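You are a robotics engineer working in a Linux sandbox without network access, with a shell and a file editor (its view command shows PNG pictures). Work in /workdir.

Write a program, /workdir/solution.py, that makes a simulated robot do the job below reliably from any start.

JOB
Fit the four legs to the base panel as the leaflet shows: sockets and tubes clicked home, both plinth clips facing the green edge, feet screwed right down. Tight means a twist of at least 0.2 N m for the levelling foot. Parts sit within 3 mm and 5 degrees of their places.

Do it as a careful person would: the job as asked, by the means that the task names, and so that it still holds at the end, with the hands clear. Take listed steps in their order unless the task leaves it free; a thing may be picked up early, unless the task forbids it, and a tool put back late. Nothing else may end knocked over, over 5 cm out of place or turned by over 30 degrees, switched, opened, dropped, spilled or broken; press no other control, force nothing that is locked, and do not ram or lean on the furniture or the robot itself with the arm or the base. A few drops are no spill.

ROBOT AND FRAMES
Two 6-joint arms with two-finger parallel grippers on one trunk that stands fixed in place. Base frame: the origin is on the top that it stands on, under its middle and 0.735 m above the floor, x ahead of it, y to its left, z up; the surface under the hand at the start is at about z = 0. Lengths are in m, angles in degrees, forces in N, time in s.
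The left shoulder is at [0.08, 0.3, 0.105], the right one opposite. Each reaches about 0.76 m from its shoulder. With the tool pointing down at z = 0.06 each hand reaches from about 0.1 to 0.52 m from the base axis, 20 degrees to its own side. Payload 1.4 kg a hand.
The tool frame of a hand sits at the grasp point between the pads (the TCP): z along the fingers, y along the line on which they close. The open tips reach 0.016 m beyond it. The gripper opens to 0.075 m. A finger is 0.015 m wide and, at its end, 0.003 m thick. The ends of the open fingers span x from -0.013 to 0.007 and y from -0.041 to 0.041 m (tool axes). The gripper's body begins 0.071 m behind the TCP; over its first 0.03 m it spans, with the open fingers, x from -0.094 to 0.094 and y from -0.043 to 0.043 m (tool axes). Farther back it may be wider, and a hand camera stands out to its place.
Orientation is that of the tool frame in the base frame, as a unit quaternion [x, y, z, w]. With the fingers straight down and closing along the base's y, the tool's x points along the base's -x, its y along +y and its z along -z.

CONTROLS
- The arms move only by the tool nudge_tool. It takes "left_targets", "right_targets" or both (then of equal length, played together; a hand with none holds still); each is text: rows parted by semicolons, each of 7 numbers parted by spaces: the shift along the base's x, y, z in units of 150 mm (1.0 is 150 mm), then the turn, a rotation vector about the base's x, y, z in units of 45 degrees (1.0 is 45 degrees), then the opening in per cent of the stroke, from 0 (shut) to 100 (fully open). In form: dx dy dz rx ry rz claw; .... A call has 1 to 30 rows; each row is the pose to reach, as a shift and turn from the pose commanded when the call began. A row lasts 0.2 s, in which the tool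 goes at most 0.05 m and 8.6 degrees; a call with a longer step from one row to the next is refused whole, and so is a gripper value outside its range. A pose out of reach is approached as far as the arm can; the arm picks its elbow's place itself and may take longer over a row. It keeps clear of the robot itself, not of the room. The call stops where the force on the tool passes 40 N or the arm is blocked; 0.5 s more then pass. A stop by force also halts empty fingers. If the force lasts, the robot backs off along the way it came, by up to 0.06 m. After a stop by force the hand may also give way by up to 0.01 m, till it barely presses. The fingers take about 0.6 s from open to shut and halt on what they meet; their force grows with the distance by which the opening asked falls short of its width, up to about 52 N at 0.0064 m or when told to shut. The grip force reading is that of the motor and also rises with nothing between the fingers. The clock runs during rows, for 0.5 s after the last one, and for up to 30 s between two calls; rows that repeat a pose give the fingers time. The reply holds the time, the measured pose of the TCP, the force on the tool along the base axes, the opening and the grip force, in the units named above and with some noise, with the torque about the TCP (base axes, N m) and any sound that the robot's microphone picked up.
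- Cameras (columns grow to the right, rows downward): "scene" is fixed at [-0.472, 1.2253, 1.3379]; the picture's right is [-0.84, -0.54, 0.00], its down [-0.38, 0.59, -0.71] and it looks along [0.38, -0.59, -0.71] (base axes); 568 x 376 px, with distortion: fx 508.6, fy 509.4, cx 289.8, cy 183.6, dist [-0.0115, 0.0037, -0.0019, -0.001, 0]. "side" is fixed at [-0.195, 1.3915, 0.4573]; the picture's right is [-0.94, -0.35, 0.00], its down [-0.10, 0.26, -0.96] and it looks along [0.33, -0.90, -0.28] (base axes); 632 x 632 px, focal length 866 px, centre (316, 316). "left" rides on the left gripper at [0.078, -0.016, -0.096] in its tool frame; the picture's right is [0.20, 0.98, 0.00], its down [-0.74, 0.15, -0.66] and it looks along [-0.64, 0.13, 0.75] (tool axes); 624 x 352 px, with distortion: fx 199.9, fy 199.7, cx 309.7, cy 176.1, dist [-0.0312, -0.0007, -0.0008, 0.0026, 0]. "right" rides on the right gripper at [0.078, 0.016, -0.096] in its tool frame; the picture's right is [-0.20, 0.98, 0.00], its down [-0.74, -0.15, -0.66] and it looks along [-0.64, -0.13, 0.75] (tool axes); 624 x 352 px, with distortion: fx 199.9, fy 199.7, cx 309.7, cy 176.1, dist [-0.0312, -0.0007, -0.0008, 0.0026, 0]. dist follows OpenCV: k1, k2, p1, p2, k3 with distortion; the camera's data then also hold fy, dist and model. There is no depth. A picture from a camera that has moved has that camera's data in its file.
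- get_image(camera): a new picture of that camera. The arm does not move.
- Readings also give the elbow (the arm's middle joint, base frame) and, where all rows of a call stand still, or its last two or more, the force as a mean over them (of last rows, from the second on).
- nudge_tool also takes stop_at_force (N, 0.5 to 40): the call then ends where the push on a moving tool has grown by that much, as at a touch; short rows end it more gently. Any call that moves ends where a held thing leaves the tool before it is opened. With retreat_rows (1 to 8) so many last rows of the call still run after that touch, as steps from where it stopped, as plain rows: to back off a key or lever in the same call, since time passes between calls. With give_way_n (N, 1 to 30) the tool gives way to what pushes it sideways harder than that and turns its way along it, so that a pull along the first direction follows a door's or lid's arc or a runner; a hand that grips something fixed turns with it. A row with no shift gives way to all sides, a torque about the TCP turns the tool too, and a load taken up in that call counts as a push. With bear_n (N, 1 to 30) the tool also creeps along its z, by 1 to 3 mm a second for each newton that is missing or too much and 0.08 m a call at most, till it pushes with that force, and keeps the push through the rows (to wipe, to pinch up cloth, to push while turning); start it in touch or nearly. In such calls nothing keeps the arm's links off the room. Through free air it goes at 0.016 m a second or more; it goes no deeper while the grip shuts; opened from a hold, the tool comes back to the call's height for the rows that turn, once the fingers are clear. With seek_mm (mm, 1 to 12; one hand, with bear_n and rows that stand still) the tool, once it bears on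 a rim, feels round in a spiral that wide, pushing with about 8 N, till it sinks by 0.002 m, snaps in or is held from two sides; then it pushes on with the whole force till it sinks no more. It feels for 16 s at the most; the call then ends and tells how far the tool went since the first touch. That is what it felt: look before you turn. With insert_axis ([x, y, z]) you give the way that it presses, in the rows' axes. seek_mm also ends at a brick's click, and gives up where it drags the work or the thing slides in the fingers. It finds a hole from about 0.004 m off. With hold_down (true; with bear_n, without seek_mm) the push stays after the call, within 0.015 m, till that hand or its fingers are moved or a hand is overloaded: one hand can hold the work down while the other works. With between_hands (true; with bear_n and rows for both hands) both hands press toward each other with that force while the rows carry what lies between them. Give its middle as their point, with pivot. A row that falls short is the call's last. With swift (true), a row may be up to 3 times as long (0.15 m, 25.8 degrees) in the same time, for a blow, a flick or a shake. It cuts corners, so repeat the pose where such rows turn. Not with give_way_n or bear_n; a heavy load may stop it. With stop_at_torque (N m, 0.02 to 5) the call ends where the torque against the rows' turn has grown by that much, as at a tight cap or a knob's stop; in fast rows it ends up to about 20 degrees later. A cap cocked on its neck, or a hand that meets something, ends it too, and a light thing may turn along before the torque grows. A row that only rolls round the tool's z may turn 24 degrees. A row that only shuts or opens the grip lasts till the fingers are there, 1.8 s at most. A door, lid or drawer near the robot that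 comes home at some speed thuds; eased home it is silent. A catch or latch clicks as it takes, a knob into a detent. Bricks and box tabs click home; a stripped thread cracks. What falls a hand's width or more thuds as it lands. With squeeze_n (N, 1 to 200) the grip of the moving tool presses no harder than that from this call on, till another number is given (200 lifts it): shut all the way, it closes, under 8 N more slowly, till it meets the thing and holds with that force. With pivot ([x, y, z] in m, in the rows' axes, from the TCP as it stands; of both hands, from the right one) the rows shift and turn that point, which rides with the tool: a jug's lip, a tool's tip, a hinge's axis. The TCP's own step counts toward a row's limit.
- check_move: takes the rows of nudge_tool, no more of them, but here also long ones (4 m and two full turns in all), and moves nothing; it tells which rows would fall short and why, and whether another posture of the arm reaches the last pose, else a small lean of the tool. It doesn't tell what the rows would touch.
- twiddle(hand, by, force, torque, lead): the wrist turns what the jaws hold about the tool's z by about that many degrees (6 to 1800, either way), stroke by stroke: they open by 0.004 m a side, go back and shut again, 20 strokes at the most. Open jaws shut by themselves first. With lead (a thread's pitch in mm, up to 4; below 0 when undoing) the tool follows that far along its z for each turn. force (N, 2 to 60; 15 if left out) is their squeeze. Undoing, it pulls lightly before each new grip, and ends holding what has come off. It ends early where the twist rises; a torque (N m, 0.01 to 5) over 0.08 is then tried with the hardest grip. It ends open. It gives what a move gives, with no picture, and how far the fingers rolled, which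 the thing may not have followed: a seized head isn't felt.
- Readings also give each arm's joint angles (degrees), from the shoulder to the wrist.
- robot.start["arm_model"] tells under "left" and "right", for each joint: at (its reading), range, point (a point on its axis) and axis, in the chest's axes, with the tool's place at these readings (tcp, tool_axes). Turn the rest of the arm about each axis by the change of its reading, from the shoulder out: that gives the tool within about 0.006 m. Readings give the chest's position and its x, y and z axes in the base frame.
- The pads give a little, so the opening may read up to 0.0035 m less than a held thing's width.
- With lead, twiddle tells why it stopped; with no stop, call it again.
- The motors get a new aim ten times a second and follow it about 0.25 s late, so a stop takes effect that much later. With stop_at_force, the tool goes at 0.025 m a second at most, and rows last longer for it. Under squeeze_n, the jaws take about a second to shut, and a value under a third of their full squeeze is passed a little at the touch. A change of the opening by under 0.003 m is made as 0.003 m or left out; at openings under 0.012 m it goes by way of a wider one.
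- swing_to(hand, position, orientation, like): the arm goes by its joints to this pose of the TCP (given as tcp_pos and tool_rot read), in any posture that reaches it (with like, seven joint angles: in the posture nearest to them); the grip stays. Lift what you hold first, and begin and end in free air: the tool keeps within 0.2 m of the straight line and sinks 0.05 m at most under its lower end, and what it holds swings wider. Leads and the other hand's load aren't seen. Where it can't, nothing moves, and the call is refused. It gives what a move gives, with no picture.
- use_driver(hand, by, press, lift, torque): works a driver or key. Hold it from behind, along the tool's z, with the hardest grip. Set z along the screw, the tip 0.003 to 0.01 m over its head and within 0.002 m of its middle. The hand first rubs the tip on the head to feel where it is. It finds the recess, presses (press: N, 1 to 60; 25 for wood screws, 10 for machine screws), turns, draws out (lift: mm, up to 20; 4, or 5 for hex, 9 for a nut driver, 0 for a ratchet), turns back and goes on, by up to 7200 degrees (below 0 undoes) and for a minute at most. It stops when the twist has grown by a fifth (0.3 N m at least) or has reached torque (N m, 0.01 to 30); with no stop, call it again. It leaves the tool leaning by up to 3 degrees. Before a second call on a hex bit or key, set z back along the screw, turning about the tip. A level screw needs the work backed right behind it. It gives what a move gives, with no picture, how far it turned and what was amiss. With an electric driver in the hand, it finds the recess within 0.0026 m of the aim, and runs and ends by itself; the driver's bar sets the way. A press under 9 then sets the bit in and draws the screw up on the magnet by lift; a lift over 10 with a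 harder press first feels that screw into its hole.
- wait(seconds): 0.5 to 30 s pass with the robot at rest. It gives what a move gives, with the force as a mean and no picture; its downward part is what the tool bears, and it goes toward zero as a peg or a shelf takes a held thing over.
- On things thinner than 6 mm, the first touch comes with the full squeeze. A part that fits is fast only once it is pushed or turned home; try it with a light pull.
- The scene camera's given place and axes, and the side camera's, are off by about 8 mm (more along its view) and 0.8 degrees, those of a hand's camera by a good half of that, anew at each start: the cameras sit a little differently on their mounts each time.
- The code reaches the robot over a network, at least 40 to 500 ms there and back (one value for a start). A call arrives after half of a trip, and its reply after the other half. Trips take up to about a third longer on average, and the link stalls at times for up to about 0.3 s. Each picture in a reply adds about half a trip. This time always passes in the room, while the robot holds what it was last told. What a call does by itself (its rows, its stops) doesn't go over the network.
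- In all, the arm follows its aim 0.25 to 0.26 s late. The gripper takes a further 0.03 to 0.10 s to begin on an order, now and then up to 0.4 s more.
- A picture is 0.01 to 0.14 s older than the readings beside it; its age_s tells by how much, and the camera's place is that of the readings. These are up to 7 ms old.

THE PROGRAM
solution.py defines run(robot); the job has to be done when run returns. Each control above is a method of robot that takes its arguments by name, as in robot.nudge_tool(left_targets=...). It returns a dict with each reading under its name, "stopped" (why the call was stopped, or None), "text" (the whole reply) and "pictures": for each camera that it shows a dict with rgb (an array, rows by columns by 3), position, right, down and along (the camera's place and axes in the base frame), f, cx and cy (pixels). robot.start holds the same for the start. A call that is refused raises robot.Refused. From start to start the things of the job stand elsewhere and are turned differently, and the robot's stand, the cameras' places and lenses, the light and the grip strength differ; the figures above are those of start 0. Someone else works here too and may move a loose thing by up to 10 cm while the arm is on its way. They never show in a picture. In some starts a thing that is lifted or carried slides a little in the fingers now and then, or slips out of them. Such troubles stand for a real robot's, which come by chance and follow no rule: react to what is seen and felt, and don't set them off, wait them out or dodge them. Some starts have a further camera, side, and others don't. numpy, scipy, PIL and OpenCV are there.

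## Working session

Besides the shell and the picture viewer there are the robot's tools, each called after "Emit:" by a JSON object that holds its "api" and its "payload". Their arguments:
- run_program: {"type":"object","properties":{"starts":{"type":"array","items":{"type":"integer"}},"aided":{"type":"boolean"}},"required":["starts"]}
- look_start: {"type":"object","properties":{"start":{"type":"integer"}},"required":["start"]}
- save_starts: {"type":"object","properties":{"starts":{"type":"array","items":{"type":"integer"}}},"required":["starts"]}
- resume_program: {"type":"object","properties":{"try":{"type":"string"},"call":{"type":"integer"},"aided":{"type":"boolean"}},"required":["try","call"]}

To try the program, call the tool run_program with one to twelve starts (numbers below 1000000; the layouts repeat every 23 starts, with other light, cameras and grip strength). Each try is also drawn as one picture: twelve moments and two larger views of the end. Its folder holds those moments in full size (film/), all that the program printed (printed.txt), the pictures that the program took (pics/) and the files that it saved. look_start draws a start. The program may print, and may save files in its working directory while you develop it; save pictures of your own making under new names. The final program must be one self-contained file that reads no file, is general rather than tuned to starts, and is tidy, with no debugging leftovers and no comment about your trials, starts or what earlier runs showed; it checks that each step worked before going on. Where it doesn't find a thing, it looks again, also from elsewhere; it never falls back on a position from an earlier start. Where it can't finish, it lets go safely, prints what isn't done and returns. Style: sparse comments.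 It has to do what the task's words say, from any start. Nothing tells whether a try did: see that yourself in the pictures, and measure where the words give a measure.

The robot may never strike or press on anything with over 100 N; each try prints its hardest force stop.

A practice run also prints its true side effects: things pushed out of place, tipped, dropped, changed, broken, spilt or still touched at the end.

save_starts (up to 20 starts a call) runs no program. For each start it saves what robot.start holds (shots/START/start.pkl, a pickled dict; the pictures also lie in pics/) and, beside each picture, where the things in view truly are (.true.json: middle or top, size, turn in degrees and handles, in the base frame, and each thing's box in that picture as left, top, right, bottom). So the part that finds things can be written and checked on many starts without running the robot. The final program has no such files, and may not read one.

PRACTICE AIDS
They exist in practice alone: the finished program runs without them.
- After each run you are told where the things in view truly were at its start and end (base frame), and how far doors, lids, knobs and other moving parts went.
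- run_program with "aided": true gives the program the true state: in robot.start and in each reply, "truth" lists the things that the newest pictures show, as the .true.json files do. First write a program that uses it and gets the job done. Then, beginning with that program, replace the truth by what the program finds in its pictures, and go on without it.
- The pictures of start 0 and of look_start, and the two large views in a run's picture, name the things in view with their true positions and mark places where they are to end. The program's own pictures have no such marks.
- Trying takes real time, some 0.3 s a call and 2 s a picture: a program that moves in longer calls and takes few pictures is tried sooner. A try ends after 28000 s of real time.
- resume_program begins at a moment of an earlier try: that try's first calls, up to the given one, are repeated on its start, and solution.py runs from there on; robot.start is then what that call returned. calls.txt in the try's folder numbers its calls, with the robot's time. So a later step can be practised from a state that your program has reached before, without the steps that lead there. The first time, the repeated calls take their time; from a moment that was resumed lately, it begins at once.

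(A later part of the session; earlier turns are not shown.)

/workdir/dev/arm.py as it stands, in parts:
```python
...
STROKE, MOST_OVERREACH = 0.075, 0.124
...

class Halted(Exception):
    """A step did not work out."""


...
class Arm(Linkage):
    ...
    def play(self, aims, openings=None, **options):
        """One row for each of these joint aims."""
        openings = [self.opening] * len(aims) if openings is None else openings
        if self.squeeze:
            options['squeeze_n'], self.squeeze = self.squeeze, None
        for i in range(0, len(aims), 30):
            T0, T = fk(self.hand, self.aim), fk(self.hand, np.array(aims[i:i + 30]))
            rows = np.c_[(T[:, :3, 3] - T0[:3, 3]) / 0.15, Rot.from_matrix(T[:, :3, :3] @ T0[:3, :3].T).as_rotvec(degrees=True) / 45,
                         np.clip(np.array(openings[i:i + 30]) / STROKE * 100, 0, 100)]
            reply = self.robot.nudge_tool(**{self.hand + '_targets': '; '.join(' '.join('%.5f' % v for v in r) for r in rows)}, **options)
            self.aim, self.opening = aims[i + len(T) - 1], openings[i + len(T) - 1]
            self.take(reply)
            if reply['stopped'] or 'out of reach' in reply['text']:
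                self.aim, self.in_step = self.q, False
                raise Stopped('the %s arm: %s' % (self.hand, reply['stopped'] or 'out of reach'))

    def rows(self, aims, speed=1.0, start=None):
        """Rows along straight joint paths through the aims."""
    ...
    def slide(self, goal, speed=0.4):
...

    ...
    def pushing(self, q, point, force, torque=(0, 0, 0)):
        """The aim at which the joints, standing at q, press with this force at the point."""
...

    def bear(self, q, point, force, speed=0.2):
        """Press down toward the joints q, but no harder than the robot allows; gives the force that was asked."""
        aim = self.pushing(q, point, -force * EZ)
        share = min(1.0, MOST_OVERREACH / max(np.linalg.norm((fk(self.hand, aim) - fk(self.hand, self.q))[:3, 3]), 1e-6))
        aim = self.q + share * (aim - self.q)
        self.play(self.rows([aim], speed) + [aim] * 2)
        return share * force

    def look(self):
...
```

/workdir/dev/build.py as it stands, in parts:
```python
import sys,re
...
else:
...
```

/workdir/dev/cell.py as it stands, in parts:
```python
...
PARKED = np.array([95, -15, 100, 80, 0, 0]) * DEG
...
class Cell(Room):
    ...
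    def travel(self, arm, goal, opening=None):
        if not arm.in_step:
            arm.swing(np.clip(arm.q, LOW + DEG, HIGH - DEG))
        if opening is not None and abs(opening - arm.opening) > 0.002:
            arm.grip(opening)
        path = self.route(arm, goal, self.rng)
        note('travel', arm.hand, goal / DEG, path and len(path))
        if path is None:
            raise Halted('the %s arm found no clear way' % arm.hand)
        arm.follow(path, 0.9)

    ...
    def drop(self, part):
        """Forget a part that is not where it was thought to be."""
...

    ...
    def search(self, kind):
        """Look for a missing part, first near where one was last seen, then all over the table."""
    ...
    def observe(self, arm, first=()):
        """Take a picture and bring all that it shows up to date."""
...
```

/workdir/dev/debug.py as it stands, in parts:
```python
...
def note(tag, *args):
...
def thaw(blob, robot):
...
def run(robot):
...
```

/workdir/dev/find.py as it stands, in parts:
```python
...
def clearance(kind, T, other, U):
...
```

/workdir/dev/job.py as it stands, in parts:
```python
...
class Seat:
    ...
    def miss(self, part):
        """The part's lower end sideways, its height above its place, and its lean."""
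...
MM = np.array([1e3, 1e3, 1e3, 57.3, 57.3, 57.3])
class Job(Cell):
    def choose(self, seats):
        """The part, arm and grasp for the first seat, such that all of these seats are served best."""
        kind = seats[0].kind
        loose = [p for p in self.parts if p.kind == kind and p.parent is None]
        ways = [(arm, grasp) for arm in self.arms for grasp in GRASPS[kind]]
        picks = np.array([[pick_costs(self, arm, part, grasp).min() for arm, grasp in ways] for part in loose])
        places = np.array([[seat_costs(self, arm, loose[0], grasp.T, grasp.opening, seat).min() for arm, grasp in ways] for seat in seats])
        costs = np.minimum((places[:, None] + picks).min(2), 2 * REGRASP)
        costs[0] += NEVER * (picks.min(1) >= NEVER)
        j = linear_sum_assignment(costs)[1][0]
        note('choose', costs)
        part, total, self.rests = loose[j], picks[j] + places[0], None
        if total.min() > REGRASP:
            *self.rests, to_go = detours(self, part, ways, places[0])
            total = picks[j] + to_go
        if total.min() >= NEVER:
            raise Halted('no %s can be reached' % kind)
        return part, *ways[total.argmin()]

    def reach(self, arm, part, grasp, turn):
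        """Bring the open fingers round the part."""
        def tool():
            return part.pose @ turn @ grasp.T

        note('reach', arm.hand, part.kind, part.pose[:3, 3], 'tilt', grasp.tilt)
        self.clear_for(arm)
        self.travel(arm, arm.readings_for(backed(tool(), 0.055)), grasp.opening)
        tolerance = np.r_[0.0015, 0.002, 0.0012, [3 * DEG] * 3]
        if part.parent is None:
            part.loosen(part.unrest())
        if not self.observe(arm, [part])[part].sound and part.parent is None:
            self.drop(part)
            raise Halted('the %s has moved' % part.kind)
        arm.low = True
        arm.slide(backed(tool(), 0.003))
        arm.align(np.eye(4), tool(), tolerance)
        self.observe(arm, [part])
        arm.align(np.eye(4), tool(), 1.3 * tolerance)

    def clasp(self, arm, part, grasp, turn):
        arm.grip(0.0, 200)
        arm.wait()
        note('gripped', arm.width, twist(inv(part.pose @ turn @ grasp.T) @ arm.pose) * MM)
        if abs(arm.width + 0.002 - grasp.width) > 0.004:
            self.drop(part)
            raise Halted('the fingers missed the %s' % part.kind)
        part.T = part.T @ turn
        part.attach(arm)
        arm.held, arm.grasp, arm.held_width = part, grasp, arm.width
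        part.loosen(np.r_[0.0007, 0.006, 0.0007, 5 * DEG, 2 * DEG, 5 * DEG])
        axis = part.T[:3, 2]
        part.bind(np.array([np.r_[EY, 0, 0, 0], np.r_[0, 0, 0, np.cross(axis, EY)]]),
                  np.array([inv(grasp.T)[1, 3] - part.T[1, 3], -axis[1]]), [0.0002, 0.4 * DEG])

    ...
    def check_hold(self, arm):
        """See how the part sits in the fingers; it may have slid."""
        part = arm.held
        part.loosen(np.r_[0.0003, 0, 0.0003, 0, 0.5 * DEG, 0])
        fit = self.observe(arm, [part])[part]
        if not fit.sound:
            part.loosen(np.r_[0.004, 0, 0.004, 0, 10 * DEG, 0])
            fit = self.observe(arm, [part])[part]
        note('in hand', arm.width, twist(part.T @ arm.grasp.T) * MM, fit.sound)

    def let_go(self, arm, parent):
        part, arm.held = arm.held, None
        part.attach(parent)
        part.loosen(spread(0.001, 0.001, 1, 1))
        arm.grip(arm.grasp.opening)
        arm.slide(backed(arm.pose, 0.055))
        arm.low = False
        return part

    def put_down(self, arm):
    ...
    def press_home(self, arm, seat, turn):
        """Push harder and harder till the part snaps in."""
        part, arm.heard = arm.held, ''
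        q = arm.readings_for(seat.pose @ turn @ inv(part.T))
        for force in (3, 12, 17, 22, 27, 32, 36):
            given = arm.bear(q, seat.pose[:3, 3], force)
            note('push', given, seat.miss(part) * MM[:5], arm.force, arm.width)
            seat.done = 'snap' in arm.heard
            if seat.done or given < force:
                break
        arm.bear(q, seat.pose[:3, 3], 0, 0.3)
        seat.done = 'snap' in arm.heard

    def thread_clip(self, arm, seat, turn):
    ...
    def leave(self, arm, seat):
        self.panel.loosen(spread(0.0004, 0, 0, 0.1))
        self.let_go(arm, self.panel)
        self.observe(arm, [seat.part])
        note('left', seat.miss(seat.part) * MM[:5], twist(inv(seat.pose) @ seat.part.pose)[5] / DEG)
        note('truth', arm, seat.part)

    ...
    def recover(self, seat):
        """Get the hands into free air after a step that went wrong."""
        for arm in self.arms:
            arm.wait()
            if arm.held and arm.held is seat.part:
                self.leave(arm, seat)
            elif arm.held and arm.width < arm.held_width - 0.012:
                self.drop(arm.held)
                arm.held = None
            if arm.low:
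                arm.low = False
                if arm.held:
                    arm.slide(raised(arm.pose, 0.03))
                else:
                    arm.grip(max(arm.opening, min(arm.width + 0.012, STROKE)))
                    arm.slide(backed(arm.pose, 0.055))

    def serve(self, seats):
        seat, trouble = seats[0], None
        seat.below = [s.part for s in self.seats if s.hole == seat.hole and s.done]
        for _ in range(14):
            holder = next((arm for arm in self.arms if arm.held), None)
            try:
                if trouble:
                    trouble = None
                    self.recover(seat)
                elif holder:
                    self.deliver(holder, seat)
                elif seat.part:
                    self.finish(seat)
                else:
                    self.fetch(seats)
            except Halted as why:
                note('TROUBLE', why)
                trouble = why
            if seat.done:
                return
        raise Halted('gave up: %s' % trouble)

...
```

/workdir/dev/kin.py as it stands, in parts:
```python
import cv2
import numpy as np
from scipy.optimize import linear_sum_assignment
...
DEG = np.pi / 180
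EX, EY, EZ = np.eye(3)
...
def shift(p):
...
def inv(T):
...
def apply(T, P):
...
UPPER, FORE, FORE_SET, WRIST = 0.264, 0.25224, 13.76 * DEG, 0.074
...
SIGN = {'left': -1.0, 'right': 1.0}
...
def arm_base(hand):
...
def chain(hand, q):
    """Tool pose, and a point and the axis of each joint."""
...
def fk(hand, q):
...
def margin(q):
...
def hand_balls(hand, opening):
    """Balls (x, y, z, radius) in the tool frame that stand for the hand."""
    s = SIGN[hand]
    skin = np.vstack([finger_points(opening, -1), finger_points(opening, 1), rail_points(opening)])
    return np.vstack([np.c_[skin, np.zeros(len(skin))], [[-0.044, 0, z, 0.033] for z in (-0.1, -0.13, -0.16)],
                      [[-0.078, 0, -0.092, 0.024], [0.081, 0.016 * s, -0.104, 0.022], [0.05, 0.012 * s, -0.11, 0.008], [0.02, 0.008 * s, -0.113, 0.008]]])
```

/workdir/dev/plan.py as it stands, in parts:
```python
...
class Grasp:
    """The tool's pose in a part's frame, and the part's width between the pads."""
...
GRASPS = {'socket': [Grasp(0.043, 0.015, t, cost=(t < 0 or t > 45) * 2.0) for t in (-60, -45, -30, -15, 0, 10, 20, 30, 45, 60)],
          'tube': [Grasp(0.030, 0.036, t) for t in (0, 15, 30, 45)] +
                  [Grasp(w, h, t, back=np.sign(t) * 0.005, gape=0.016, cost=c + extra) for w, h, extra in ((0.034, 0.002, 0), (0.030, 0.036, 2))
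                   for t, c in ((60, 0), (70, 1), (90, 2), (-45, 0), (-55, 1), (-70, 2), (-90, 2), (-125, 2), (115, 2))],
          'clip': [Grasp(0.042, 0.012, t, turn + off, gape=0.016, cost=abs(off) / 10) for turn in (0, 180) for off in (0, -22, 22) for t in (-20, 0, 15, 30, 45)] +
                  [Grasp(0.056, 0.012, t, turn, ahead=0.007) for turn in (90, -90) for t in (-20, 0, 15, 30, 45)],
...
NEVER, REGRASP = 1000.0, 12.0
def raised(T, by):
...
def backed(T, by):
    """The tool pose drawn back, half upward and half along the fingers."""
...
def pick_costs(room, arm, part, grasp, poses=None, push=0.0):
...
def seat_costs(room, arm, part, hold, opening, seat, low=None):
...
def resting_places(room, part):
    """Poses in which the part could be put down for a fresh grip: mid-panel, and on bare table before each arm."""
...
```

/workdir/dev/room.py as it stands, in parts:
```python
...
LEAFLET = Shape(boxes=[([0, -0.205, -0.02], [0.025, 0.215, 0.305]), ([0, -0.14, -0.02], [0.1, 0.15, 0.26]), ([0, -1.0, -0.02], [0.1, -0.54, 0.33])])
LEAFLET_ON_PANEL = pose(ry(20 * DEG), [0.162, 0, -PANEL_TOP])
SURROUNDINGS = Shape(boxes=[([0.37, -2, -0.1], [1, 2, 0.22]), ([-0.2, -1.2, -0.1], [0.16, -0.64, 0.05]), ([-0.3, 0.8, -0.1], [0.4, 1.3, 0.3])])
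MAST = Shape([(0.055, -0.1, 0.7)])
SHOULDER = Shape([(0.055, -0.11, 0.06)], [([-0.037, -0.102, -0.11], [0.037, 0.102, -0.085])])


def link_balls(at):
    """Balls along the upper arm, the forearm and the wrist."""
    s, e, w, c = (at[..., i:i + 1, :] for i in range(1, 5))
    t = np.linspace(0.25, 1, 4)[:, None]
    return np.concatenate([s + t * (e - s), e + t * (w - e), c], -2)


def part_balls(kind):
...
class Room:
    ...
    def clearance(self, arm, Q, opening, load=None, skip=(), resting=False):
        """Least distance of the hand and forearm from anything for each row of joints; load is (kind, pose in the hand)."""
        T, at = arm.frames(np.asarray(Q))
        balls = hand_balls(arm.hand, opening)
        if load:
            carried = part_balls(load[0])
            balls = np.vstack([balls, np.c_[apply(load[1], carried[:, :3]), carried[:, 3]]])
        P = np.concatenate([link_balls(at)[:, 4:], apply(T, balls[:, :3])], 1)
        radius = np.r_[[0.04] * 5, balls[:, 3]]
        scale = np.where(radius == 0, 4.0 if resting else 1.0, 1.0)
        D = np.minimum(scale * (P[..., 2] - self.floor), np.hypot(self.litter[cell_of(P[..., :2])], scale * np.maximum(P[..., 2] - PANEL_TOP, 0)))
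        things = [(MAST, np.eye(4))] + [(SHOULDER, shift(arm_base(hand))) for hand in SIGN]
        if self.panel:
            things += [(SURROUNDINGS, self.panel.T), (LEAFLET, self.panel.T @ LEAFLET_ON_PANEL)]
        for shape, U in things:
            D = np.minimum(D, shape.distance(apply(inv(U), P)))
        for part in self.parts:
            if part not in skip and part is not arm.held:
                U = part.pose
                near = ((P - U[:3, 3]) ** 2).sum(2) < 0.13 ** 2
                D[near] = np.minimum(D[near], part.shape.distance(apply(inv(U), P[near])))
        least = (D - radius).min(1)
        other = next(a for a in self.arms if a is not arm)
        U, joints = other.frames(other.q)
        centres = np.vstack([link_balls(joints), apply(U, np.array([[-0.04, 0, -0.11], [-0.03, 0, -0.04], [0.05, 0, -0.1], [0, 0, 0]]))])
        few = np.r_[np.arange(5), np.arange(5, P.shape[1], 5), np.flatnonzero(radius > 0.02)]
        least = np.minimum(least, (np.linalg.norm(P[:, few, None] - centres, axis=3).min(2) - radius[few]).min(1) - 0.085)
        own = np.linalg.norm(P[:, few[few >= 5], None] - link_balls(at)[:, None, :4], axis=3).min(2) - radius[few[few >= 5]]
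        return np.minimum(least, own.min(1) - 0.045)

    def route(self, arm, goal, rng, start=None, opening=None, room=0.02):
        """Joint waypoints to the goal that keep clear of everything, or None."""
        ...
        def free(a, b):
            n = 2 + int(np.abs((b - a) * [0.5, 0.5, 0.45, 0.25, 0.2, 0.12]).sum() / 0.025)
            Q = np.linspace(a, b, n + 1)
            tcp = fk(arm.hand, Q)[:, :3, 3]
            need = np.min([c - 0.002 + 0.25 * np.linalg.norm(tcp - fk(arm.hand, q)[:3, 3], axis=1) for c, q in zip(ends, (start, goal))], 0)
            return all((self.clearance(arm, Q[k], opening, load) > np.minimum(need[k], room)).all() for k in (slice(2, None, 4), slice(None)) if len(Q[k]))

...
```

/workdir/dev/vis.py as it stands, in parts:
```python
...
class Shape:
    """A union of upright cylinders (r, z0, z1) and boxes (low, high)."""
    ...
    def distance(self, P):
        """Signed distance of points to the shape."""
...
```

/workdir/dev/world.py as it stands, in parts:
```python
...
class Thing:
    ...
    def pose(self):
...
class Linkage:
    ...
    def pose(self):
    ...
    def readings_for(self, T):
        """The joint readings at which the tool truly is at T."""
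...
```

```bash
cd /workdir/dev; export OMP_NUM_THREADS=1 OPENBLAS_NUM_THREADS=1; cat >> off.py <<'E'
def state(run,n):
    src=open('/workdir/dev/debug.py').read()
    exec(src.split('def note')[0]+'def freeze'+src.split('def freeze')[1].split('class Tap')[0]+'\nJOB=Job\nnp.set_printoptions(precision=3)',globals())
    a,b=run.split('_')
    return thaw(open('/workdir/runs/%03d_start%s/state%04d.pkl'%(int(a),b,n),'rb').read(),R)
E
cat > t22.py <<'E'
from off import *
job=state('13_7',534)
print(job.panel.T[:3,3])
for p in job.parts:
    if p.parent is None: print(p.kind,p.pose[:3,3],np.arctan2(p.pose[1,0],p.pose[0,0])/DEG)
part=[p for p in job.parts if p.kind=='clip' and p.parent is None][0]
seat=[s for s in job.seats if not s.done][0];seat.below=[s.part for s in job.seats if s.hole == seat.hole and s.done]
ways=[(a,g) for a in job.arms for g in GRASPS['clip']]
pk=np.array([pick_costs(job,a,part,g).min() for a,g in ways]);pl=np.array([seat_costs(job,a,part,g.T,g.opening,seat).min() for a,g in ways])
print(pk.reshape(2,-1,5).round(),pl.reshape(2,-1,5).round())
P=resting_places(job,part);print(P[::12,:3,3])
there=np.array([pick_costs(job,a,part,g,P).min(1) for a,g in ways]);print(there.reshape(2,40,-1,12).min(1).round())
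E
python3 t22.py | sed 's/1000\./   -/g' | paste -sd' ' | sed 's/  */ /g; s/\]\] /]]\n/g'
```

```text
[0.369 0.063 0.018] foot [ 0.517 -0.157 0.021] 4.42355022223046 foot [ 0.427 -0.209 0.021] 0.857331736776042 foot [0.419 0.25 0.021] 1.4611847374048672 clip [ 0.531 -0.316 0.009] 9.306200352044701 foot [0.135 0.391 0.02 ] -3.3295144574254443 [[[ - - - - -] [1002. 1002. 1002. 1002. 1002.] [1002. 1002. 1002. 1002. 1002.] [ - - - - -] [1002. 1002. 1002. 1002. 1002.] [1002. 1002. 1002. 1002. 1002.] [ - - - - -] [ - - - - -]]
[[ - - 0. 0. 0.] [1002. 1002. 2. 2. 2.] [1002. 1002. 2. 2. 2.] [ - - - - -] [1002. 1002. 1002. 1002. 1002.] [1002. 1002. 1002. 1002. 1002.] [ - - - - -] [ - - - - -]]]
[[[ - - - - -] [ - - - - -] [ 1. - - - -] [ - - 0. 0. 0.] [ - - 0. 0. 0.] [ - - 1. 0. 0.] [ - - 1. 0. 0.] [ 1. - - - -]]
[[ - - - - -] [ - - - - -] [ - - - - -] [ - - - - -] [ - - - - -] [ - - - - -] [ - - - - -] [ - - - - -]]]
[[ 0.369 0.063 0.027] [ 0.33 0.49 0.009] [ 0.41 0.39 0.009] [ 0.39 -0.33 0.009] [ 0.27 -0.35 0.009]]
[[[ 0. 3. 0. 0. 2. 0. 0. 3. 0. 0. 2. 1.] [ 0. 0. 0. 0. 0. 0. 0. 0. 0. 0. 0. 0.] [ 0. 0. 0. 0. 0. 0. 0. 0. 0. 0. 0. 0.] [ - - - - - - - - - - - -] [ - - - - - - - - - - - -]]
[[ - - - - - - - - - - - -] [ - - - - - - - - - - - -] [ - - - - - - - - - - - -] [ 0. 0. 0. 0. 0. 0. 0. 0. 0. 0. 0. 0.] [ 0. 0. 0. 0. 0. 0. 0. 0. 0. 0. 0. 0.]]]
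```

```bash
cd /workdir/dev; python3 - <<'E'
import re
def sub(f,a,b,n=1):
    s=open(f).read();assert s.count(a)>=1,(f,a);open(f,'w').write(s.replace(a,b) if n==0 else s.replace(a,b,n))
# guard
sub('room.py','''MAST = Shape([(0.055, -0.1, 0.7)])
SHOULDER = Shape([(0.055, -0.11, 0.06)], [([-0.037, -0.102, -0.11], [0.037, 0.102, -0.085])])


def link_balls(at):
    """Balls along the upper arm, the forearm and the wrist."""
    s, e, w, c = (at[..., i:i + 1, :] for i in range(1, 5))
    t = np.linspace(0.25, 1, 4)[:, None]
    return np.concatenate([s + t * (e - s), e + t * (w - e), c], -2)

''','')
s=open('arm.py').read()
s=s.replace('''

class Halted(Exception):''','''MAST = Shape([(0.03, -0.1, 0.7), (0.052, -0.1, 0.075)])
SHOULDER = Shape([(0.04, -0.11, 0.0)], [([-0.041, -0.105, -0.11], [0.041, 0.105, -0.045])])


def link_balls(at):
    """Balls along the upper arm, the forearm and the wrist."""
    s, e, w, c = (at[..., i:i + 1, :] for i in range(1, 5))
    t = np.linspace(0.25, 1, 4)[:, None]
    return np.concatenate([s + t * (e - s), e + t * (w - e), c], -2)


def elbow_room(hand, Q):
    """How far each row of joints is from where the robot would stop the arm to spare its own body."""
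    T, at, _ = chain(hand, Q)
    balls = np.vstack([hand_balls(hand, STROKE)[:-7:3], hand_balls(hand, STROKE)[-7:-2]])
    P, radius = apply(T, balls[:, :3]), balls[:, 3]
    s, upper = at[:, 1:2], at[:, 2:3] - at[:, 1:2]
    t = np.clip(((P - s) * upper).sum(2) / UPPER ** 2, 0, 1)
    least = (np.linalg.norm(P - s - t[..., None] * upper, axis=2) - 0.048 + 0.03 * t - radius).min(1)
    P, radius = np.concatenate([P, link_balls(at)[:, 4:]], 1), np.r_[radius, [0.04] * 5]
    for shape, origin in ((MAST, 0), *((SHOULDER, arm_base(side)) for side in SIGN)):
        least = np.minimum(least, (shape.distance(P - origin) - radius).min(1))
    return least


class Halted(Exception):''',1)
s=s.replace('''            if reply['stopped'] or 'out of reach' in reply['text']:
                self.aim, self.in_step = self.q, False
''','''            short = re.search(r'out of reach.*?row (\\d+)', reply['text'])
            if reply['stopped'] or short:
                self.aim, self.in_step = self.q if reply['stopped'] else [before, *aims[i:]][int(short[1]) - 1], False
''')
s=s.replace('''            T0, T = fk(self.hand, self.aim), fk(self.hand, np.array(aims[i:i + 30]))''','''            before = self.aim
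            T0, T = fk(self.hand, before), fk(self.hand, np.array(aims[i:i + 30]))''')
s=s.replace('''        aim = self.pushing(q, point, -force * EZ)
        share = min(1.0, MOST_OVERREACH / max(np.linalg.norm((fk(self.hand, aim) - fk(self.hand, self.q))[:3, 3]), 1e-6))
        aim = self.q + share * (aim - self.q)
        self.play(self.rows([aim], speed) + [aim] * 2)
        return share * force
''','''        aims = np.linspace(self.q, self.pushing(q, point, -force * EZ), 41)
        k = np.flatnonzero(self.allowed(aims)).max(initial=0)
        self.play(self.rows([aims[k]], speed) + [aims[k]] * 2)
        return force * k / 40

    def allowed(self, aims):
        near = np.linalg.norm(fk(self.hand, aims)[:, :3, 3] - fk(self.hand, self.q)[:3, 3], axis=1) < MOST_OVERREACH
        return near & (elbow_room(self.hand, aims) > 0.002) & (margin(aims) > -1.5 * DEG)
''')
open('arm.py','w').write(s)
sub('kin.py','import cv2\n','import re\n\nimport cv2\n')
sub('kin.py','[0.081, 0.016 * s, -0.104, 0.022]','[0.084, 0.018 * s, -0.107, 0.02]')
sub('kin.py','[[-0.044, 0, z, 0.033] for','[[-0.044, 0, z, 0.031] for')
sub('room.py','''        things = [(MAST, np.eye(4))] + [(SHOULDER, shift(arm_base(hand))) for hand in SIGN]
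        if self.panel:
            things += [(SURROUNDINGS, self.panel.T), (LEAFLET, self.panel.T @ LEAFLET_ON_PANEL)]
        for shape, U in things:
''','''        things = [(MAST, np.eye(4)), (SHOULDER, shift(arm_base(arm.hand)))] if load else []
        if self.panel:
            things += [(SURROUNDINGS, self.panel.T), (LEAFLET, self.panel.T @ LEAFLET_ON_PANEL)]
        for shape, U in things:
''')
sub('room.py','''        own = np.linalg.norm(P[:, few[few >= 5], None] - link_balls(at)[:, None, :4], axis=3).min(2) - radius[few[few >= 5]]
        return np.minimum(least, own.min(1) - 0.045)
''','''        return np.minimum(least, elbow_room(arm.hand, np.asarray(Q)) - 0.004)
''')
sub('job.py','''        costs = np.minimum((places[:, None] + picks).min(2), 2 * REGRASP)
''','''        one_armed = (places.reshape(len(seats), 1, 2, -1).min(3) + picks.reshape(len(loose), 2, -1).min(2)).min(2)
        costs = np.minimum((places[:, None] + picks).min(2), np.minimum(one_armed + REGRASP, 4 * REGRASP))
''')
sub('job.py','''            self.drop(part)
            raise Halted('the fingers missed''','''            if part.parent is None:
                self.drop(part)
            raise Halted('the fingers missed''')
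sub('job.py','abs(arm.width + 0.002 - grasp.width) > 0.004','abs(arm.width + 0.001 - grasp.width) > 0.005')
sub('job.py','''        part, arm.heard = arm.held, ''
        q = arm.readings_for(seat.pose @ turn @ inv(part.T))
        for force in (3, 12, 17, 22, 27, 32, 36):
            given = arm.bear(q, seat.pose[:3, 3], force)
            note('push', given, seat.miss(part) * MM[:5], arm.force, arm.width)
            seat.done = 'snap' in arm.heard
            if seat.done or given < force:
                break
        arm.bear(q, seat.pose[:3, 3], 0, 0.3)
        seat.done = 'snap' in arm.heard
''','''        part = arm.held
        q = arm.readings_for(seat.pose @ turn @ inv(part.T))
        for force in (3, 12, 17, 22, 27, 32, 36):
            given = arm.bear(q, seat.pose[:3, 3], force)
            note('push', given, seat.miss(part) * MM[:5], arm.force, arm.width)
            if 'snap' in arm.heard or given < force:
                break
        arm.bear(q, seat.pose[:3, 3], 0, 0.3)
''')
sub('job.py','''        self.observe(arm, [seat.part])
        note('left',''','''        seat.done |= seat.push > 0 and 'snap' in arm.heard
        self.observe(arm, [seat.part])
        note('left',''')
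sub('job.py','''        seat.below = [s.part for''','''        for arm in self.arms:
            arm.heard = ''
        seat.below = [s.part for''')
sub('plan.py',"[Grasp(0.030, 0.036, t) for t in (0, 15, 30, 45)]","[Grasp(0.031, 0.038, t) for t in (0, 15, 30, 45)]")
sub('plan.py',"(0.030, 0.036, 2))","(0.031, 0.036, 2))")
sub('job.py',"raise Halted('gave up: %s' % trouble)","raise Halted('gave up on a %s' % seat.kind)")
E
cat > /workdir/tmp/feet.py <<'E'
STROKES=24
_work=Job.work
def work(self):
    for s in self.seats:
        if s.kind=='clip': s.done=True
    self.seats=[s for s in self.seats if s.kind!='foot' or s.hole==2]
    _work(self)
Job.work=work
E
python3 build.py /workdir/tmp/feet.py ../runs/013_start7/state0534.pkl; head -3 ../runs/013_start7/calls.txt; sed -n 532,536p ../runs/013_start7/calls.txt | cut -c1-150
```

```text
1790 lines
1 1.0 s swing_to
2 2.0 s swing_to
3 3.5 s nudge_tool
532 785.3 s wait
533 786.6 s wait
534 786.8 s get_image
535 790.0 s wait
536 791.3 s wait
```

Emit:
{"api": "resume_program", "payload": {"try": "013_start7", "call": 534, "aided": true}}

```text
start 7: the program ran to its end; ended at 882 s after 14 calls; force stops 0; side effects: none; picture: runs/015_start7/film.png
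truly, at the start (base frame, m): plinth clip middle [0.444, 0.449, 0.009], turned -167.0 degrees; plinth clip middle [0.533, -0.313, 0.009], turned 99.0 degrees; leg socket middle [0.24, 0.253, 0.028], turned -83.0 degrees; leg tube middle [0.213, 0.376, 0.054], turned -62.0 degrees; levelling foot middle [0.415, 0.251, 0.021], turned -91.0 degrees; leg socket middle [0.183, -0.137, 0.022], turned -102.0 degrees; leg tube middle [0.284, -0.341, 0.017], turned 143.0 degrees; levelling foot middle [0.512, -0.155, 0.021], turned -135.0 degrees; leg socket middle [0.331, 0.264, 0.028], turned -83.0 degrees; leg tube middle [0.331, 0.461, 0.017], turned 150.0 degrees; levelling foot middle [0.131, 0.391, 0.021], turned 49.0 degrees; leg socket middle [0.334, -0.145, 0.028], turned -84.0 degrees; leg tube middle [0.26, -0.244, 0.017], turned -15.0 degrees; levelling foot middle [0.422, -0.207, 0.021], turned -84.0 degrees; socket block middle [0.285, 0.258, 0.009], turned -83.0 degrees; socket block middle [0.289, -0.149, 0.009], turned -84.0 degrees
truly, at the end (base frame, m): plinth clip middle [0.267, -0.021, 0.059], turned -90.0 degrees; plinth clip middle [0.533, -0.313, 0.009], turned 99.0 degrees; leg socket middle [0.275, 0.149, 0.028], turned -98.0 degrees; leg tube middle [0.275, 0.149, 0.077], turned -135.0 degrees; levelling foot middle [0.415, 0.251, 0.021], turned -91.0 degrees; leg socket middle [0.455, -0.02, 0.028], turned 175.0 degrees; leg tube middle [0.275, -0.021, 0.077], turned -61.0 degrees; levelling foot middle [0.512, -0.155, 0.021], turned -135.0 degrees; leg socket middle [0.455, 0.15, 0.028], turned -90.0 degrees; leg tube middle [0.455, 0.15, 0.077], turned -155.0 degrees; levelling foot middle [0.131, 0.391, 0.021], turned 49.0 degrees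; leg socket middle [0.275, -0.021, 0.028], turned -64.0 degrees; leg tube middle [0.455, -0.02, 0.077], turned -115.0 degrees; levelling foot middle [0.422, -0.207, 0.021], turned -84.0 degrees; socket block middle [0.288, -0.148, 0.009], turned -84.0 degrees; base panel middle [0.365, 0.064, 0.009], turned -90.0 degrees
Not done: gave up on a foot
```

```bash
cd /workdir/runs; cut -c1-250 015_start7/notes.txt | head -12
```

```text
787 #534 checkpoint 
787 #534 choose [[0.3 0.3 0.5 19.7]]
787 #534 reach right foot [0.427 -0.209 0.021] tilt 40
787 #534 travel left [95.0 -15.0 100.0 80.0 0.0 0.0] None
787 #534 TROUBLE the left arm found no clear way
801 #536 choose [[0.3 0.3 0.5 19.7]]
801 #536 reach right foot [0.427 -0.209 0.021] tilt 40
801 #536 travel left [95.0 -15.0 100.0 80.0 0.0 0.0] None
801 #536 TROUBLE the left arm found no clear way
815 #538 choose [[0.3 0.3 0.5 19.7]]
815 #538 reach right foot [0.427 -0.209 0.021] tilt 40
815 #538 travel left [95.0 -15.0 100.0 80.0 0.0 0.0] None
```

```bash
cd /workdir/dev; export OMP_NUM_THREADS=1 OPENBLAS_NUM_THREADS=1; cat > t22.py <<'E'
from off import *
job=state('13_7',534)
a=job.arms[0]
print(a.q/DEG,a.pose[:3,3],a.width,a.opening)
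print(job.clearance(a,[a.q,PARKED],a.opening),elbow_room('left',np.array([a.q,PARKED])))
for by in (0,2,4,8,16,25): print(by,job.clearance(a,[a.q-by*DEG*np.array([0,1,.3,-.3,0,0])],a.opening))
for p in job.parts: print(p.kind,job.clearance(a,[a.q],a.opening,skip=[o for o in job.parts if o is not p]))
E
python3 t22.py
```

```text
[-65.271  14.795  87.39   63.394 -27.414 -58.599] [ 0.264 -0.019  0.121] 0.0582 0.058
[0.011 0.07 ] [0.084 0.074]
0 [0.011]
2 [0.011]
4 [0.015]
8 [0.04]
16 [0.059]
25 [0.048]
socket [0.08]
socket [0.055]
tube [0.08]
foot [0.08]
tube [0.08]
socket [0.08]
socket [0.08]
foot [0.08]
tube [0.011]
tube [0.08]
foot [0.08]
clip [0.08]
foot [0.08]
clip [0.033]
```

```bash
cd /workdir/dev; cat > ed.py <<'E'
def sub(f,a,b,n=1):
    s=open('/workdir/dev/'+f).read();assert s.count(a)>=1,(f,a);open('/workdir/dev/'+f,'w').write(s.replace(a,b) if n==0 else s.replace(a,b,n))
E
python3 - <<'E'
from ed import sub
sub('room.py','need = np.min([c - 0.002 + 0.25 * np.linalg','need = np.min([c - 0.003 + 12 * room * np.linalg')
sub('cell.py','path = self.route(arm, goal, self.rng)\n','path = self.route(arm, goal, self.rng) or self.route(arm, goal, self.rng, room=0.006)\n')
sub('job.py','''        arm.slide(backed(arm.pose, 0.055))
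        arm.low = False
        return part
''','''        arm.slide(raised(arm.pose, 0.09) if parent and part.kind == 'clip' else backed(arm.pose, 0.055))
        arm.low = False
''')
E
python3 build.py /workdir/tmp/feet.py ../runs/013_start7/state0534.pkl
```

```text
1789 lines
```

Emit:
{"api": "resume_program", "payload": {"try": "013_start7", "call": 534, "aided": true}}

```text
start 7: the program ran to its end; ended at 1339 s after 263 calls; force stops 0; side effects: none; picture: runs/016_start7/film.png
truly, at the start (base frame, m): plinth clip middle [0.444, 0.449, 0.009], turned -167.0 degrees; plinth clip middle [0.533, -0.313, 0.009], turned 99.0 degrees; leg socket middle [0.24, 0.253, 0.028], turned -83.0 degrees; leg tube middle [0.213, 0.376, 0.054], turned -62.0 degrees; levelling foot middle [0.415, 0.251, 0.021], turned -91.0 degrees; leg socket middle [0.183, -0.137, 0.022], turned -102.0 degrees; leg tube middle [0.284, -0.341, 0.017], turned 143.0 degrees; levelling foot middle [0.512, -0.155, 0.021], turned -135.0 degrees; leg socket middle [0.331, 0.264, 0.028], turned -83.0 degrees; leg tube middle [0.331, 0.461, 0.017], turned 150.0 degrees; levelling foot middle [0.131, 0.391, 0.021], turned 49.0 degrees; leg socket middle [0.334, -0.145, 0.028], turned -84.0 degrees; leg tube middle [0.26, -0.244, 0.017], turned -15.0 degrees; levelling foot middle [0.422, -0.207, 0.021], turned -84.0 degrees; socket block middle [0.285, 0.258, 0.009], turned -83.0 degrees; socket block middle [0.289, -0.149, 0.009], turned -84.0 degrees
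truly, at the end (base frame, m): plinth clip middle [0.267, -0.02, 0.059], turned -90.0 degrees; plinth clip middle [0.533, -0.313, 0.009], turned 99.0 degrees; leg socket middle [0.275, 0.15, 0.028], turned -98.0 degrees; leg tube middle [0.275, 0.15, 0.077], turned -135.0 degrees; levelling foot middle [0.415, 0.251, 0.021], turned -91.0 degrees; leg socket middle [0.455, -0.02, 0.029], turned -24.0 degrees; leg tube middle [0.275, -0.02, 0.077], turned -61.0 degrees; levelling foot middle [0.512, -0.155, 0.021], turned -135.0 degrees; leg socket middle [0.455, 0.15, 0.028], turned -90.0 degrees; leg tube middle [0.455, 0.15, 0.077], turned -155.0 degrees; levelling foot middle [0.131, 0.391, 0.021], turned 49.0 degrees; leg socket middle [0.275, -0.02, 0.028], turned -64.0 degrees; leg tube middle [0.455, -0.02, 0.077], turned 46.0 degrees; levelling foot middle [0.456, -0.02, 0.122], turned 157.0 degrees; base panel middle [0.365, 0.065, 0.009], turned -90.0 degrees; long green tile middle [0.14, 0.654, 0.009], turned 0.0 degrees
```

```bash
cd /workdir/runs; grep -v "align\|travel" 016_start7/notes.txt | sed 's/fits v\([0-9]*\).* \(f[0-9]*\/[^ ]*\)$/v\1 \2/' | cut -c1-170 | head -130
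```

```text
787 #534 checkpoint 
787 #534 choose [[0.3 0.3 0.5 19.7]]
787 #534 reach right foot [0.427 -0.209 0.021] tilt 40
814 #541 v124 f104/1.00/0.8
820 #546 v125 f96/1.00/2.7
824 #548 gripped 0.0565 [0.14 0.294 0.127 -0.377 0.085 -0.899]
827 #551 v126 f86/0.99/1.2
827 #551 in hand 0.0565 [-0.308 0.146 -0.382 -0.315 -0.346 -0.16] True
827 #551 deliver 2 0.1602
833 #555 v127 f59/0.83/0.4
833 #555 in hand 0.0565 [-0.293 0.139 -0.28 -0.27 -0.178 -0.081] True
837 #559 v128 f55/0.84/1.4
837 #559 in hand 0.0565 [-0.428 0.17 -0.489 0.218 -0.701 0.387] True
841 #563 v129 f55/1.00/0.3
841 #563 in hand 0.0565 [-0.382 0.18 -0.523 0.41 -0.857 0.593] True
841 #563 hover [0.2 -0.1 33.8 0.7 0.6]
844 #565 sunk [-0.3 -0.2 22.5 -0.6 -0.2] [-0.89 -0.5 -0.23]
846 #566 tried [-0.6 0.5 10.7 -0.6 -0.3] [2.5 1.5 2.7]
847 #568 v130 f46/0.96/0.3
847 #568 in hand 0.0565 [-0.405 0.195 -0.49 0.515 -0.79 0.707] True
847 #568 truth [0.46 -0.022 0.134] ([0.456, -0.021, 0.134], -15.0, 1)
852 #569 stroke [-0.808 0.401 -0.675 -0.735 0.063 -0.691] [-2.4 -2.1 -0.3] [-0.02 0.08 0.08] 0.0565
858 #574 v131 f100/0.85/0.8
858 #574 left [-0.3 0.3 9.6 -0.3 0.2] 170.9
858 #574 truth [0.46 -0.022 0.133] ([0.454, -0.021, 0.133], -105.0, 0)
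858 #574 screw right 50 270 110
858 #574 reach right foot [0.459 -0.022 0.133] tilt 50
865 #578 v132 f71/0.82/1.3
869 #582 v133 f110/0.81/0.7
879 #584 stroke [-1.1 0.3 -0.3 -0.3 0.1 -0.3] [-0.5 -3.9 0.0] [-0.06 0.04 0.08] 0.0566
886 #589 v134 f83/0.71/2.1
886 #589 foot [-0.2 -0.1 9.3 -0.1 0.1]
886 #589 truth [0.459 -0.022 0.132] ([0.455, -0.021, 0.132], 146.0, 0)
898 #593 stroke [0.213 -0.04 0.709 -0.422 0.209 -0.416] [-1.1 -3.3 0.1] [-0.05 0.04 0.07] 0.0565
906 #598 v135 f91/0.79/0.5
906 #598 foot [-0.1 -0.1 8.1 -0.1 -0.1]
906 #598 truth [0.459 -0.022 0.131] ([0.455, -0.021, 0.131], 36.0, 0)
915 #600 stroke [-0.753 0.545 0.74 -0.504 0.023 -0.231] [-1.0 -2.3 0.7] [-0.04 0.02 0.07] 0.0564
923 #605 v136 f91/0.77/0.6
923 #605 foot [0.0 -0.0 7.4 -0.2 -0.2]
923 #605 truth [0.459 -0.022 0.13] ([0.455, -0.021, 0.13], -74.0, 0)
933 #607 stroke [-0.545 0.998 0.725 -0.52 0.127 -0.188] [-0.8 -2.5 0.2] [0.01 0.06 0.1] 0.0568
940 #612 v137 f91/0.79/0.7
940 #612 foot [-0.1 -0.2 6.5 -0.2 -0.1]
940 #612 truth [0.459 -0.022 0.13] ([0.455, -0.02, 0.129], 176.0, 0)
955 #618 stroke [0.507 0.874 -0.3 -0.511 0.329 -0.235] [-1.8 -2.6 -0.5] [0.01 0.02 0.05] 0.057
962 #623 v138 f95/0.83/0.3
962 #623 foot [-0.1 -0.3 5.7 -0.2 -0.0]
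962 #623 truth [0.459 -0.022 0.129] ([0.455, -0.02, 0.128], 67.0, 0)
973 #626 stroke [-2.0 1.3 -2.3 -0.8 -0.1 -0.4] [-1.2 -3.5 0.1] [-0.03 0.08 0.05] 0.0571
981 #631 v139 f83/0.72/0.5
981 #631 foot [-0.2 -0.3 5.1 -0.2 -0.1]
981 #631 truth [0.459 -0.022 0.128] ([0.455, -0.02, 0.128], -42.0, 0)
993 #635 stroke [3.1 2.1 0.1 -0.7 0.7 -0.3] [-1.0 -2.7 -1.7] [0.09 0.03 0.12] 0.0571
1000 #640 v140 f90/0.78/1.1
1000 #640 foot [-0.3 -0.6 4.2 -0.3 -0.0]
1000 #640 truth [0.459 -0.022 0.127] ([0.455, -0.019, 0.127], -151.0, 1)
1012 #644 stroke [1.1 0.6 0.3 -0.6 0.3 -0.7] [-1.3 -2.9 -0.4] [0.01 0.05 0.11] 0.0569
1020 #649 v141 f89/0.79/0.6
1020 #649 foot [-0.3 -0.5 3.0 -0.2 -0.3]
1020 #649 truth [0.459 -0.022 0.126] ([0.455, -0.021, 0.126], 100.0, 0)
1030 #651 stroke [-0.5 1.1 0.5 -0.7 -0.0 -0.2] [-2.3 -3.0 1.1] [-0.03 0.07 0.09] 0.0564
1037 #656 v142 f83/0.81/0.3
1037 #656 foot [-0.2 -0.5 2.2 -0.3 -0.3]
1037 #656 truth [0.459 -0.022 0.125] ([0.455, -0.02, 0.125], -9.0, 0)
1049 #660 stroke [2.1 1.8 -0.5 -0.8 0.4 -0.1] [-1.5 -2.4 -0.6] [0.02 0.08 0.09] 0.0566
1057 #665 v143 f81/0.80/0.5
1057 #665 foot [-0.2 -0.7 1.3 -0.3 -0.3]
1057 #665 truth [0.459 -0.022 0.124] ([0.455, -0.02, 0.124], -118.0, 0)
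1067 #668 stroke [-3.3 0.4 -2.8 -0.6 -0.3 -0.6] [-1.3 -3.3 1.3] [-0.01 0.08 0.08] 0.0568
1075 #673 v144 f80/0.78/0.7
1075 #673 foot [-0.348 -0.612 0.126 -0.304 -0.296]
1075 #673 truth [0.46 -0.022 0.123] ([0.455, -0.021, 0.123], 133.0, 0)
1088 #678 stroke [1.0 0.7 0.4 -0.6 0.4 -0.1] [-0.7 -2.8 -0.3] [-0.03 0.06 0.09] 0.0571
1096 #683 v145 f88/0.76/1.4
1096 #683 foot [-0.173 -0.649 -0.817 -0.105 -0.411]
1096 #683 truth [0.459 -0.022 0.122] ([0.455, -0.021, 0.122], 24.0, 0)
1106 #685 stroke [-0.8 1.4 -0.6 -0.8 0.0 -0.5] [-2.3 -2.3 -0.1] [0.0 0.03 0.23] 0.0571
1114 #690 v146 f85/0.78/0.8
1114 #690 foot [-0.115 -0.738 -0.728 -0.192 -0.373]
1114 #690 truth [0.459 -0.022 0.122] ([0.455, -0.02, 0.122], -86.0, 0)
1126 #695 stroke [0.4 1.1 -1.2 -0.8 0.3 -0.9] [-1.5 -3.7 -0.5] [0.04 0.03 0.23] 0.0571
1134 #700 v147 f89/0.79/1.0
1134 #700 foot [-0.225 -0.689 -0.894 -0.304 -0.393]
1134 #700 truth [0.459 -0.022 0.122] ([0.455, -0.021, 0.122], 166.0, 0)
1144 #702 stroke [0.2 1.3 -0.8 -1.0 0.1 -0.6] [-1.3 -2.6 -0.5] [-0.01 0.04 0.21] 0.0566
1151 #707 v148 f87/0.77/1.6
1151 #707 foot [-0.092 -0.734 -0.9 -0.034 -0.54]
1151 #707 truth [0.459 -0.022 0.122] ([0.454, -0.02, 0.122], 57.0, 0)
1163 #711 stroke [0.9 2.9 0.1 -1.0 0.4 -0.4] [-1.4 -3.2 -2.0] [0.03 -0.04 0.21] 0.0566
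1171 #716 v149 f80/0.79/2.3
1171 #716 foot [-0.461 -0.771 -0.287 -0.181 -0.655]
1171 #716 truth [0.46 -0.021 0.123] ([0.455, -0.019, 0.123], -51.0, 1)
1184 #721 stroke [-1.1 -1.8 -1.1 -0.3 -0.1 -1.6] [-1.8 -2.8 0.5] [-0.1 0.02 0.26] 0.0569
1191 #726 v150 f79/0.68/0.8
1191 #726 foot [-0.4 -0.5 -1.4 -0.4 -0.7]
1191 #726 truth [0.46 -0.022 0.122] ([0.455, -0.023, 0.122], -160.0, 1)
1200 #728 stroke [-1.3 1.3 0.1 -0.8 0.1 -0.5] [-0.9 -3.9 -0.2] [0.01 -0.02 0.18] 0.0569
1208 #733 v151 f91/0.74/5.3!
1208 #733 foot [-0.4 -0.5 -2.3 -0.4 -0.7]
1208 #733 truth [0.46 -0.022 0.121] ([0.453, -0.02, 0.122], 90.0, 1)
1218 #735 stroke [-0.7 1.6 -0.2 -0.8 0.2 -0.3] [-2.1 -3.4 0.0] [0.02 -0.02 0.18] 0.0571
1226 #740 v152 f80/0.78/1.9
1226 #740 foot [-0.778 -0.715 -0.613 -0.376 -0.776]
1226 #740 truth [0.46 -0.021 0.122] ([0.456, -0.02, 0.122], -19.0, 1)
1240 #746 stroke [-1.4 0.2 -1.7 -0.7 0.1 -0.8] [-1.4 -3.2 0.2] [0.03 0.04 0.2] 0.057
1247 #751 v153 f80/0.78/1.6
1247 #751 foot [-0.826 -0.538 -0.988 -0.739 -0.6]
1247 #751 truth [0.46 -0.022 0.122] ([0.456, -0.022, 0.122], -128.0, 1)
1262 #757 stroke [-0.444 0.536 -0.704 -0.597 0.057 -0.851] [-2.1 -3.5 0.4] [0.02 0.0 0.22] 0.0568
1269 #762 v154 f91/0.78/4.9
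1269 #762 foot [-0.2 -0.6 -1.3 -0.1 -0.7]
1269 #762 truth [0.459 -0.022 0.122] ([0.454, -0.021, 0.122], 123.0, 0)
1280 #765 stroke [-2.7 0.3 -0.6 -0.7 -0.3 -0.5] [-1.3 -2.3 -0.3] [0.0 0.03 0.2] 0.0564
1288 #770 v155 f80/0.80/1.5
1288 #770 foot [-0.277 -0.525 -0.982 -0.316 -0.67]
1288 #770 truth [0.459 -0.022 0.122] ([0.455, -0.021, 0.122], 14.0, 0)
1300 #775 stroke [0.5 0.4 0.0 -0.5 0.2 -1.0] [-1.6 -3.2 0.5] [-0.02 -0.02 0.21] 0.0565
1309 #780 v156 f81/0.67/0.9
1309 #780 foot [-0.2 -0.5 -1.2 -0.2 -0.7]
1309 #780 truth [0.459 -0.022 0.122] ([0.455, -0.021, 0.122], -95.0, 0)
1320 #784 stroke [-1.2 1.9 0.1 -0.9 0.1 -0.4] [-1.1 -2.3 -1.5] [0.02 -0.04 0.21] 0.0571
1328 #789 v157 f82/0.78/1.9
1328 #789 foot [-0.443 -0.565 -0.528 -0.366 -0.661]
1328 #789 truth [0.46 -0.022 0.123] ([0.456, -0.02, 0.122], 157.0, 1)
1339 #797 end 
```

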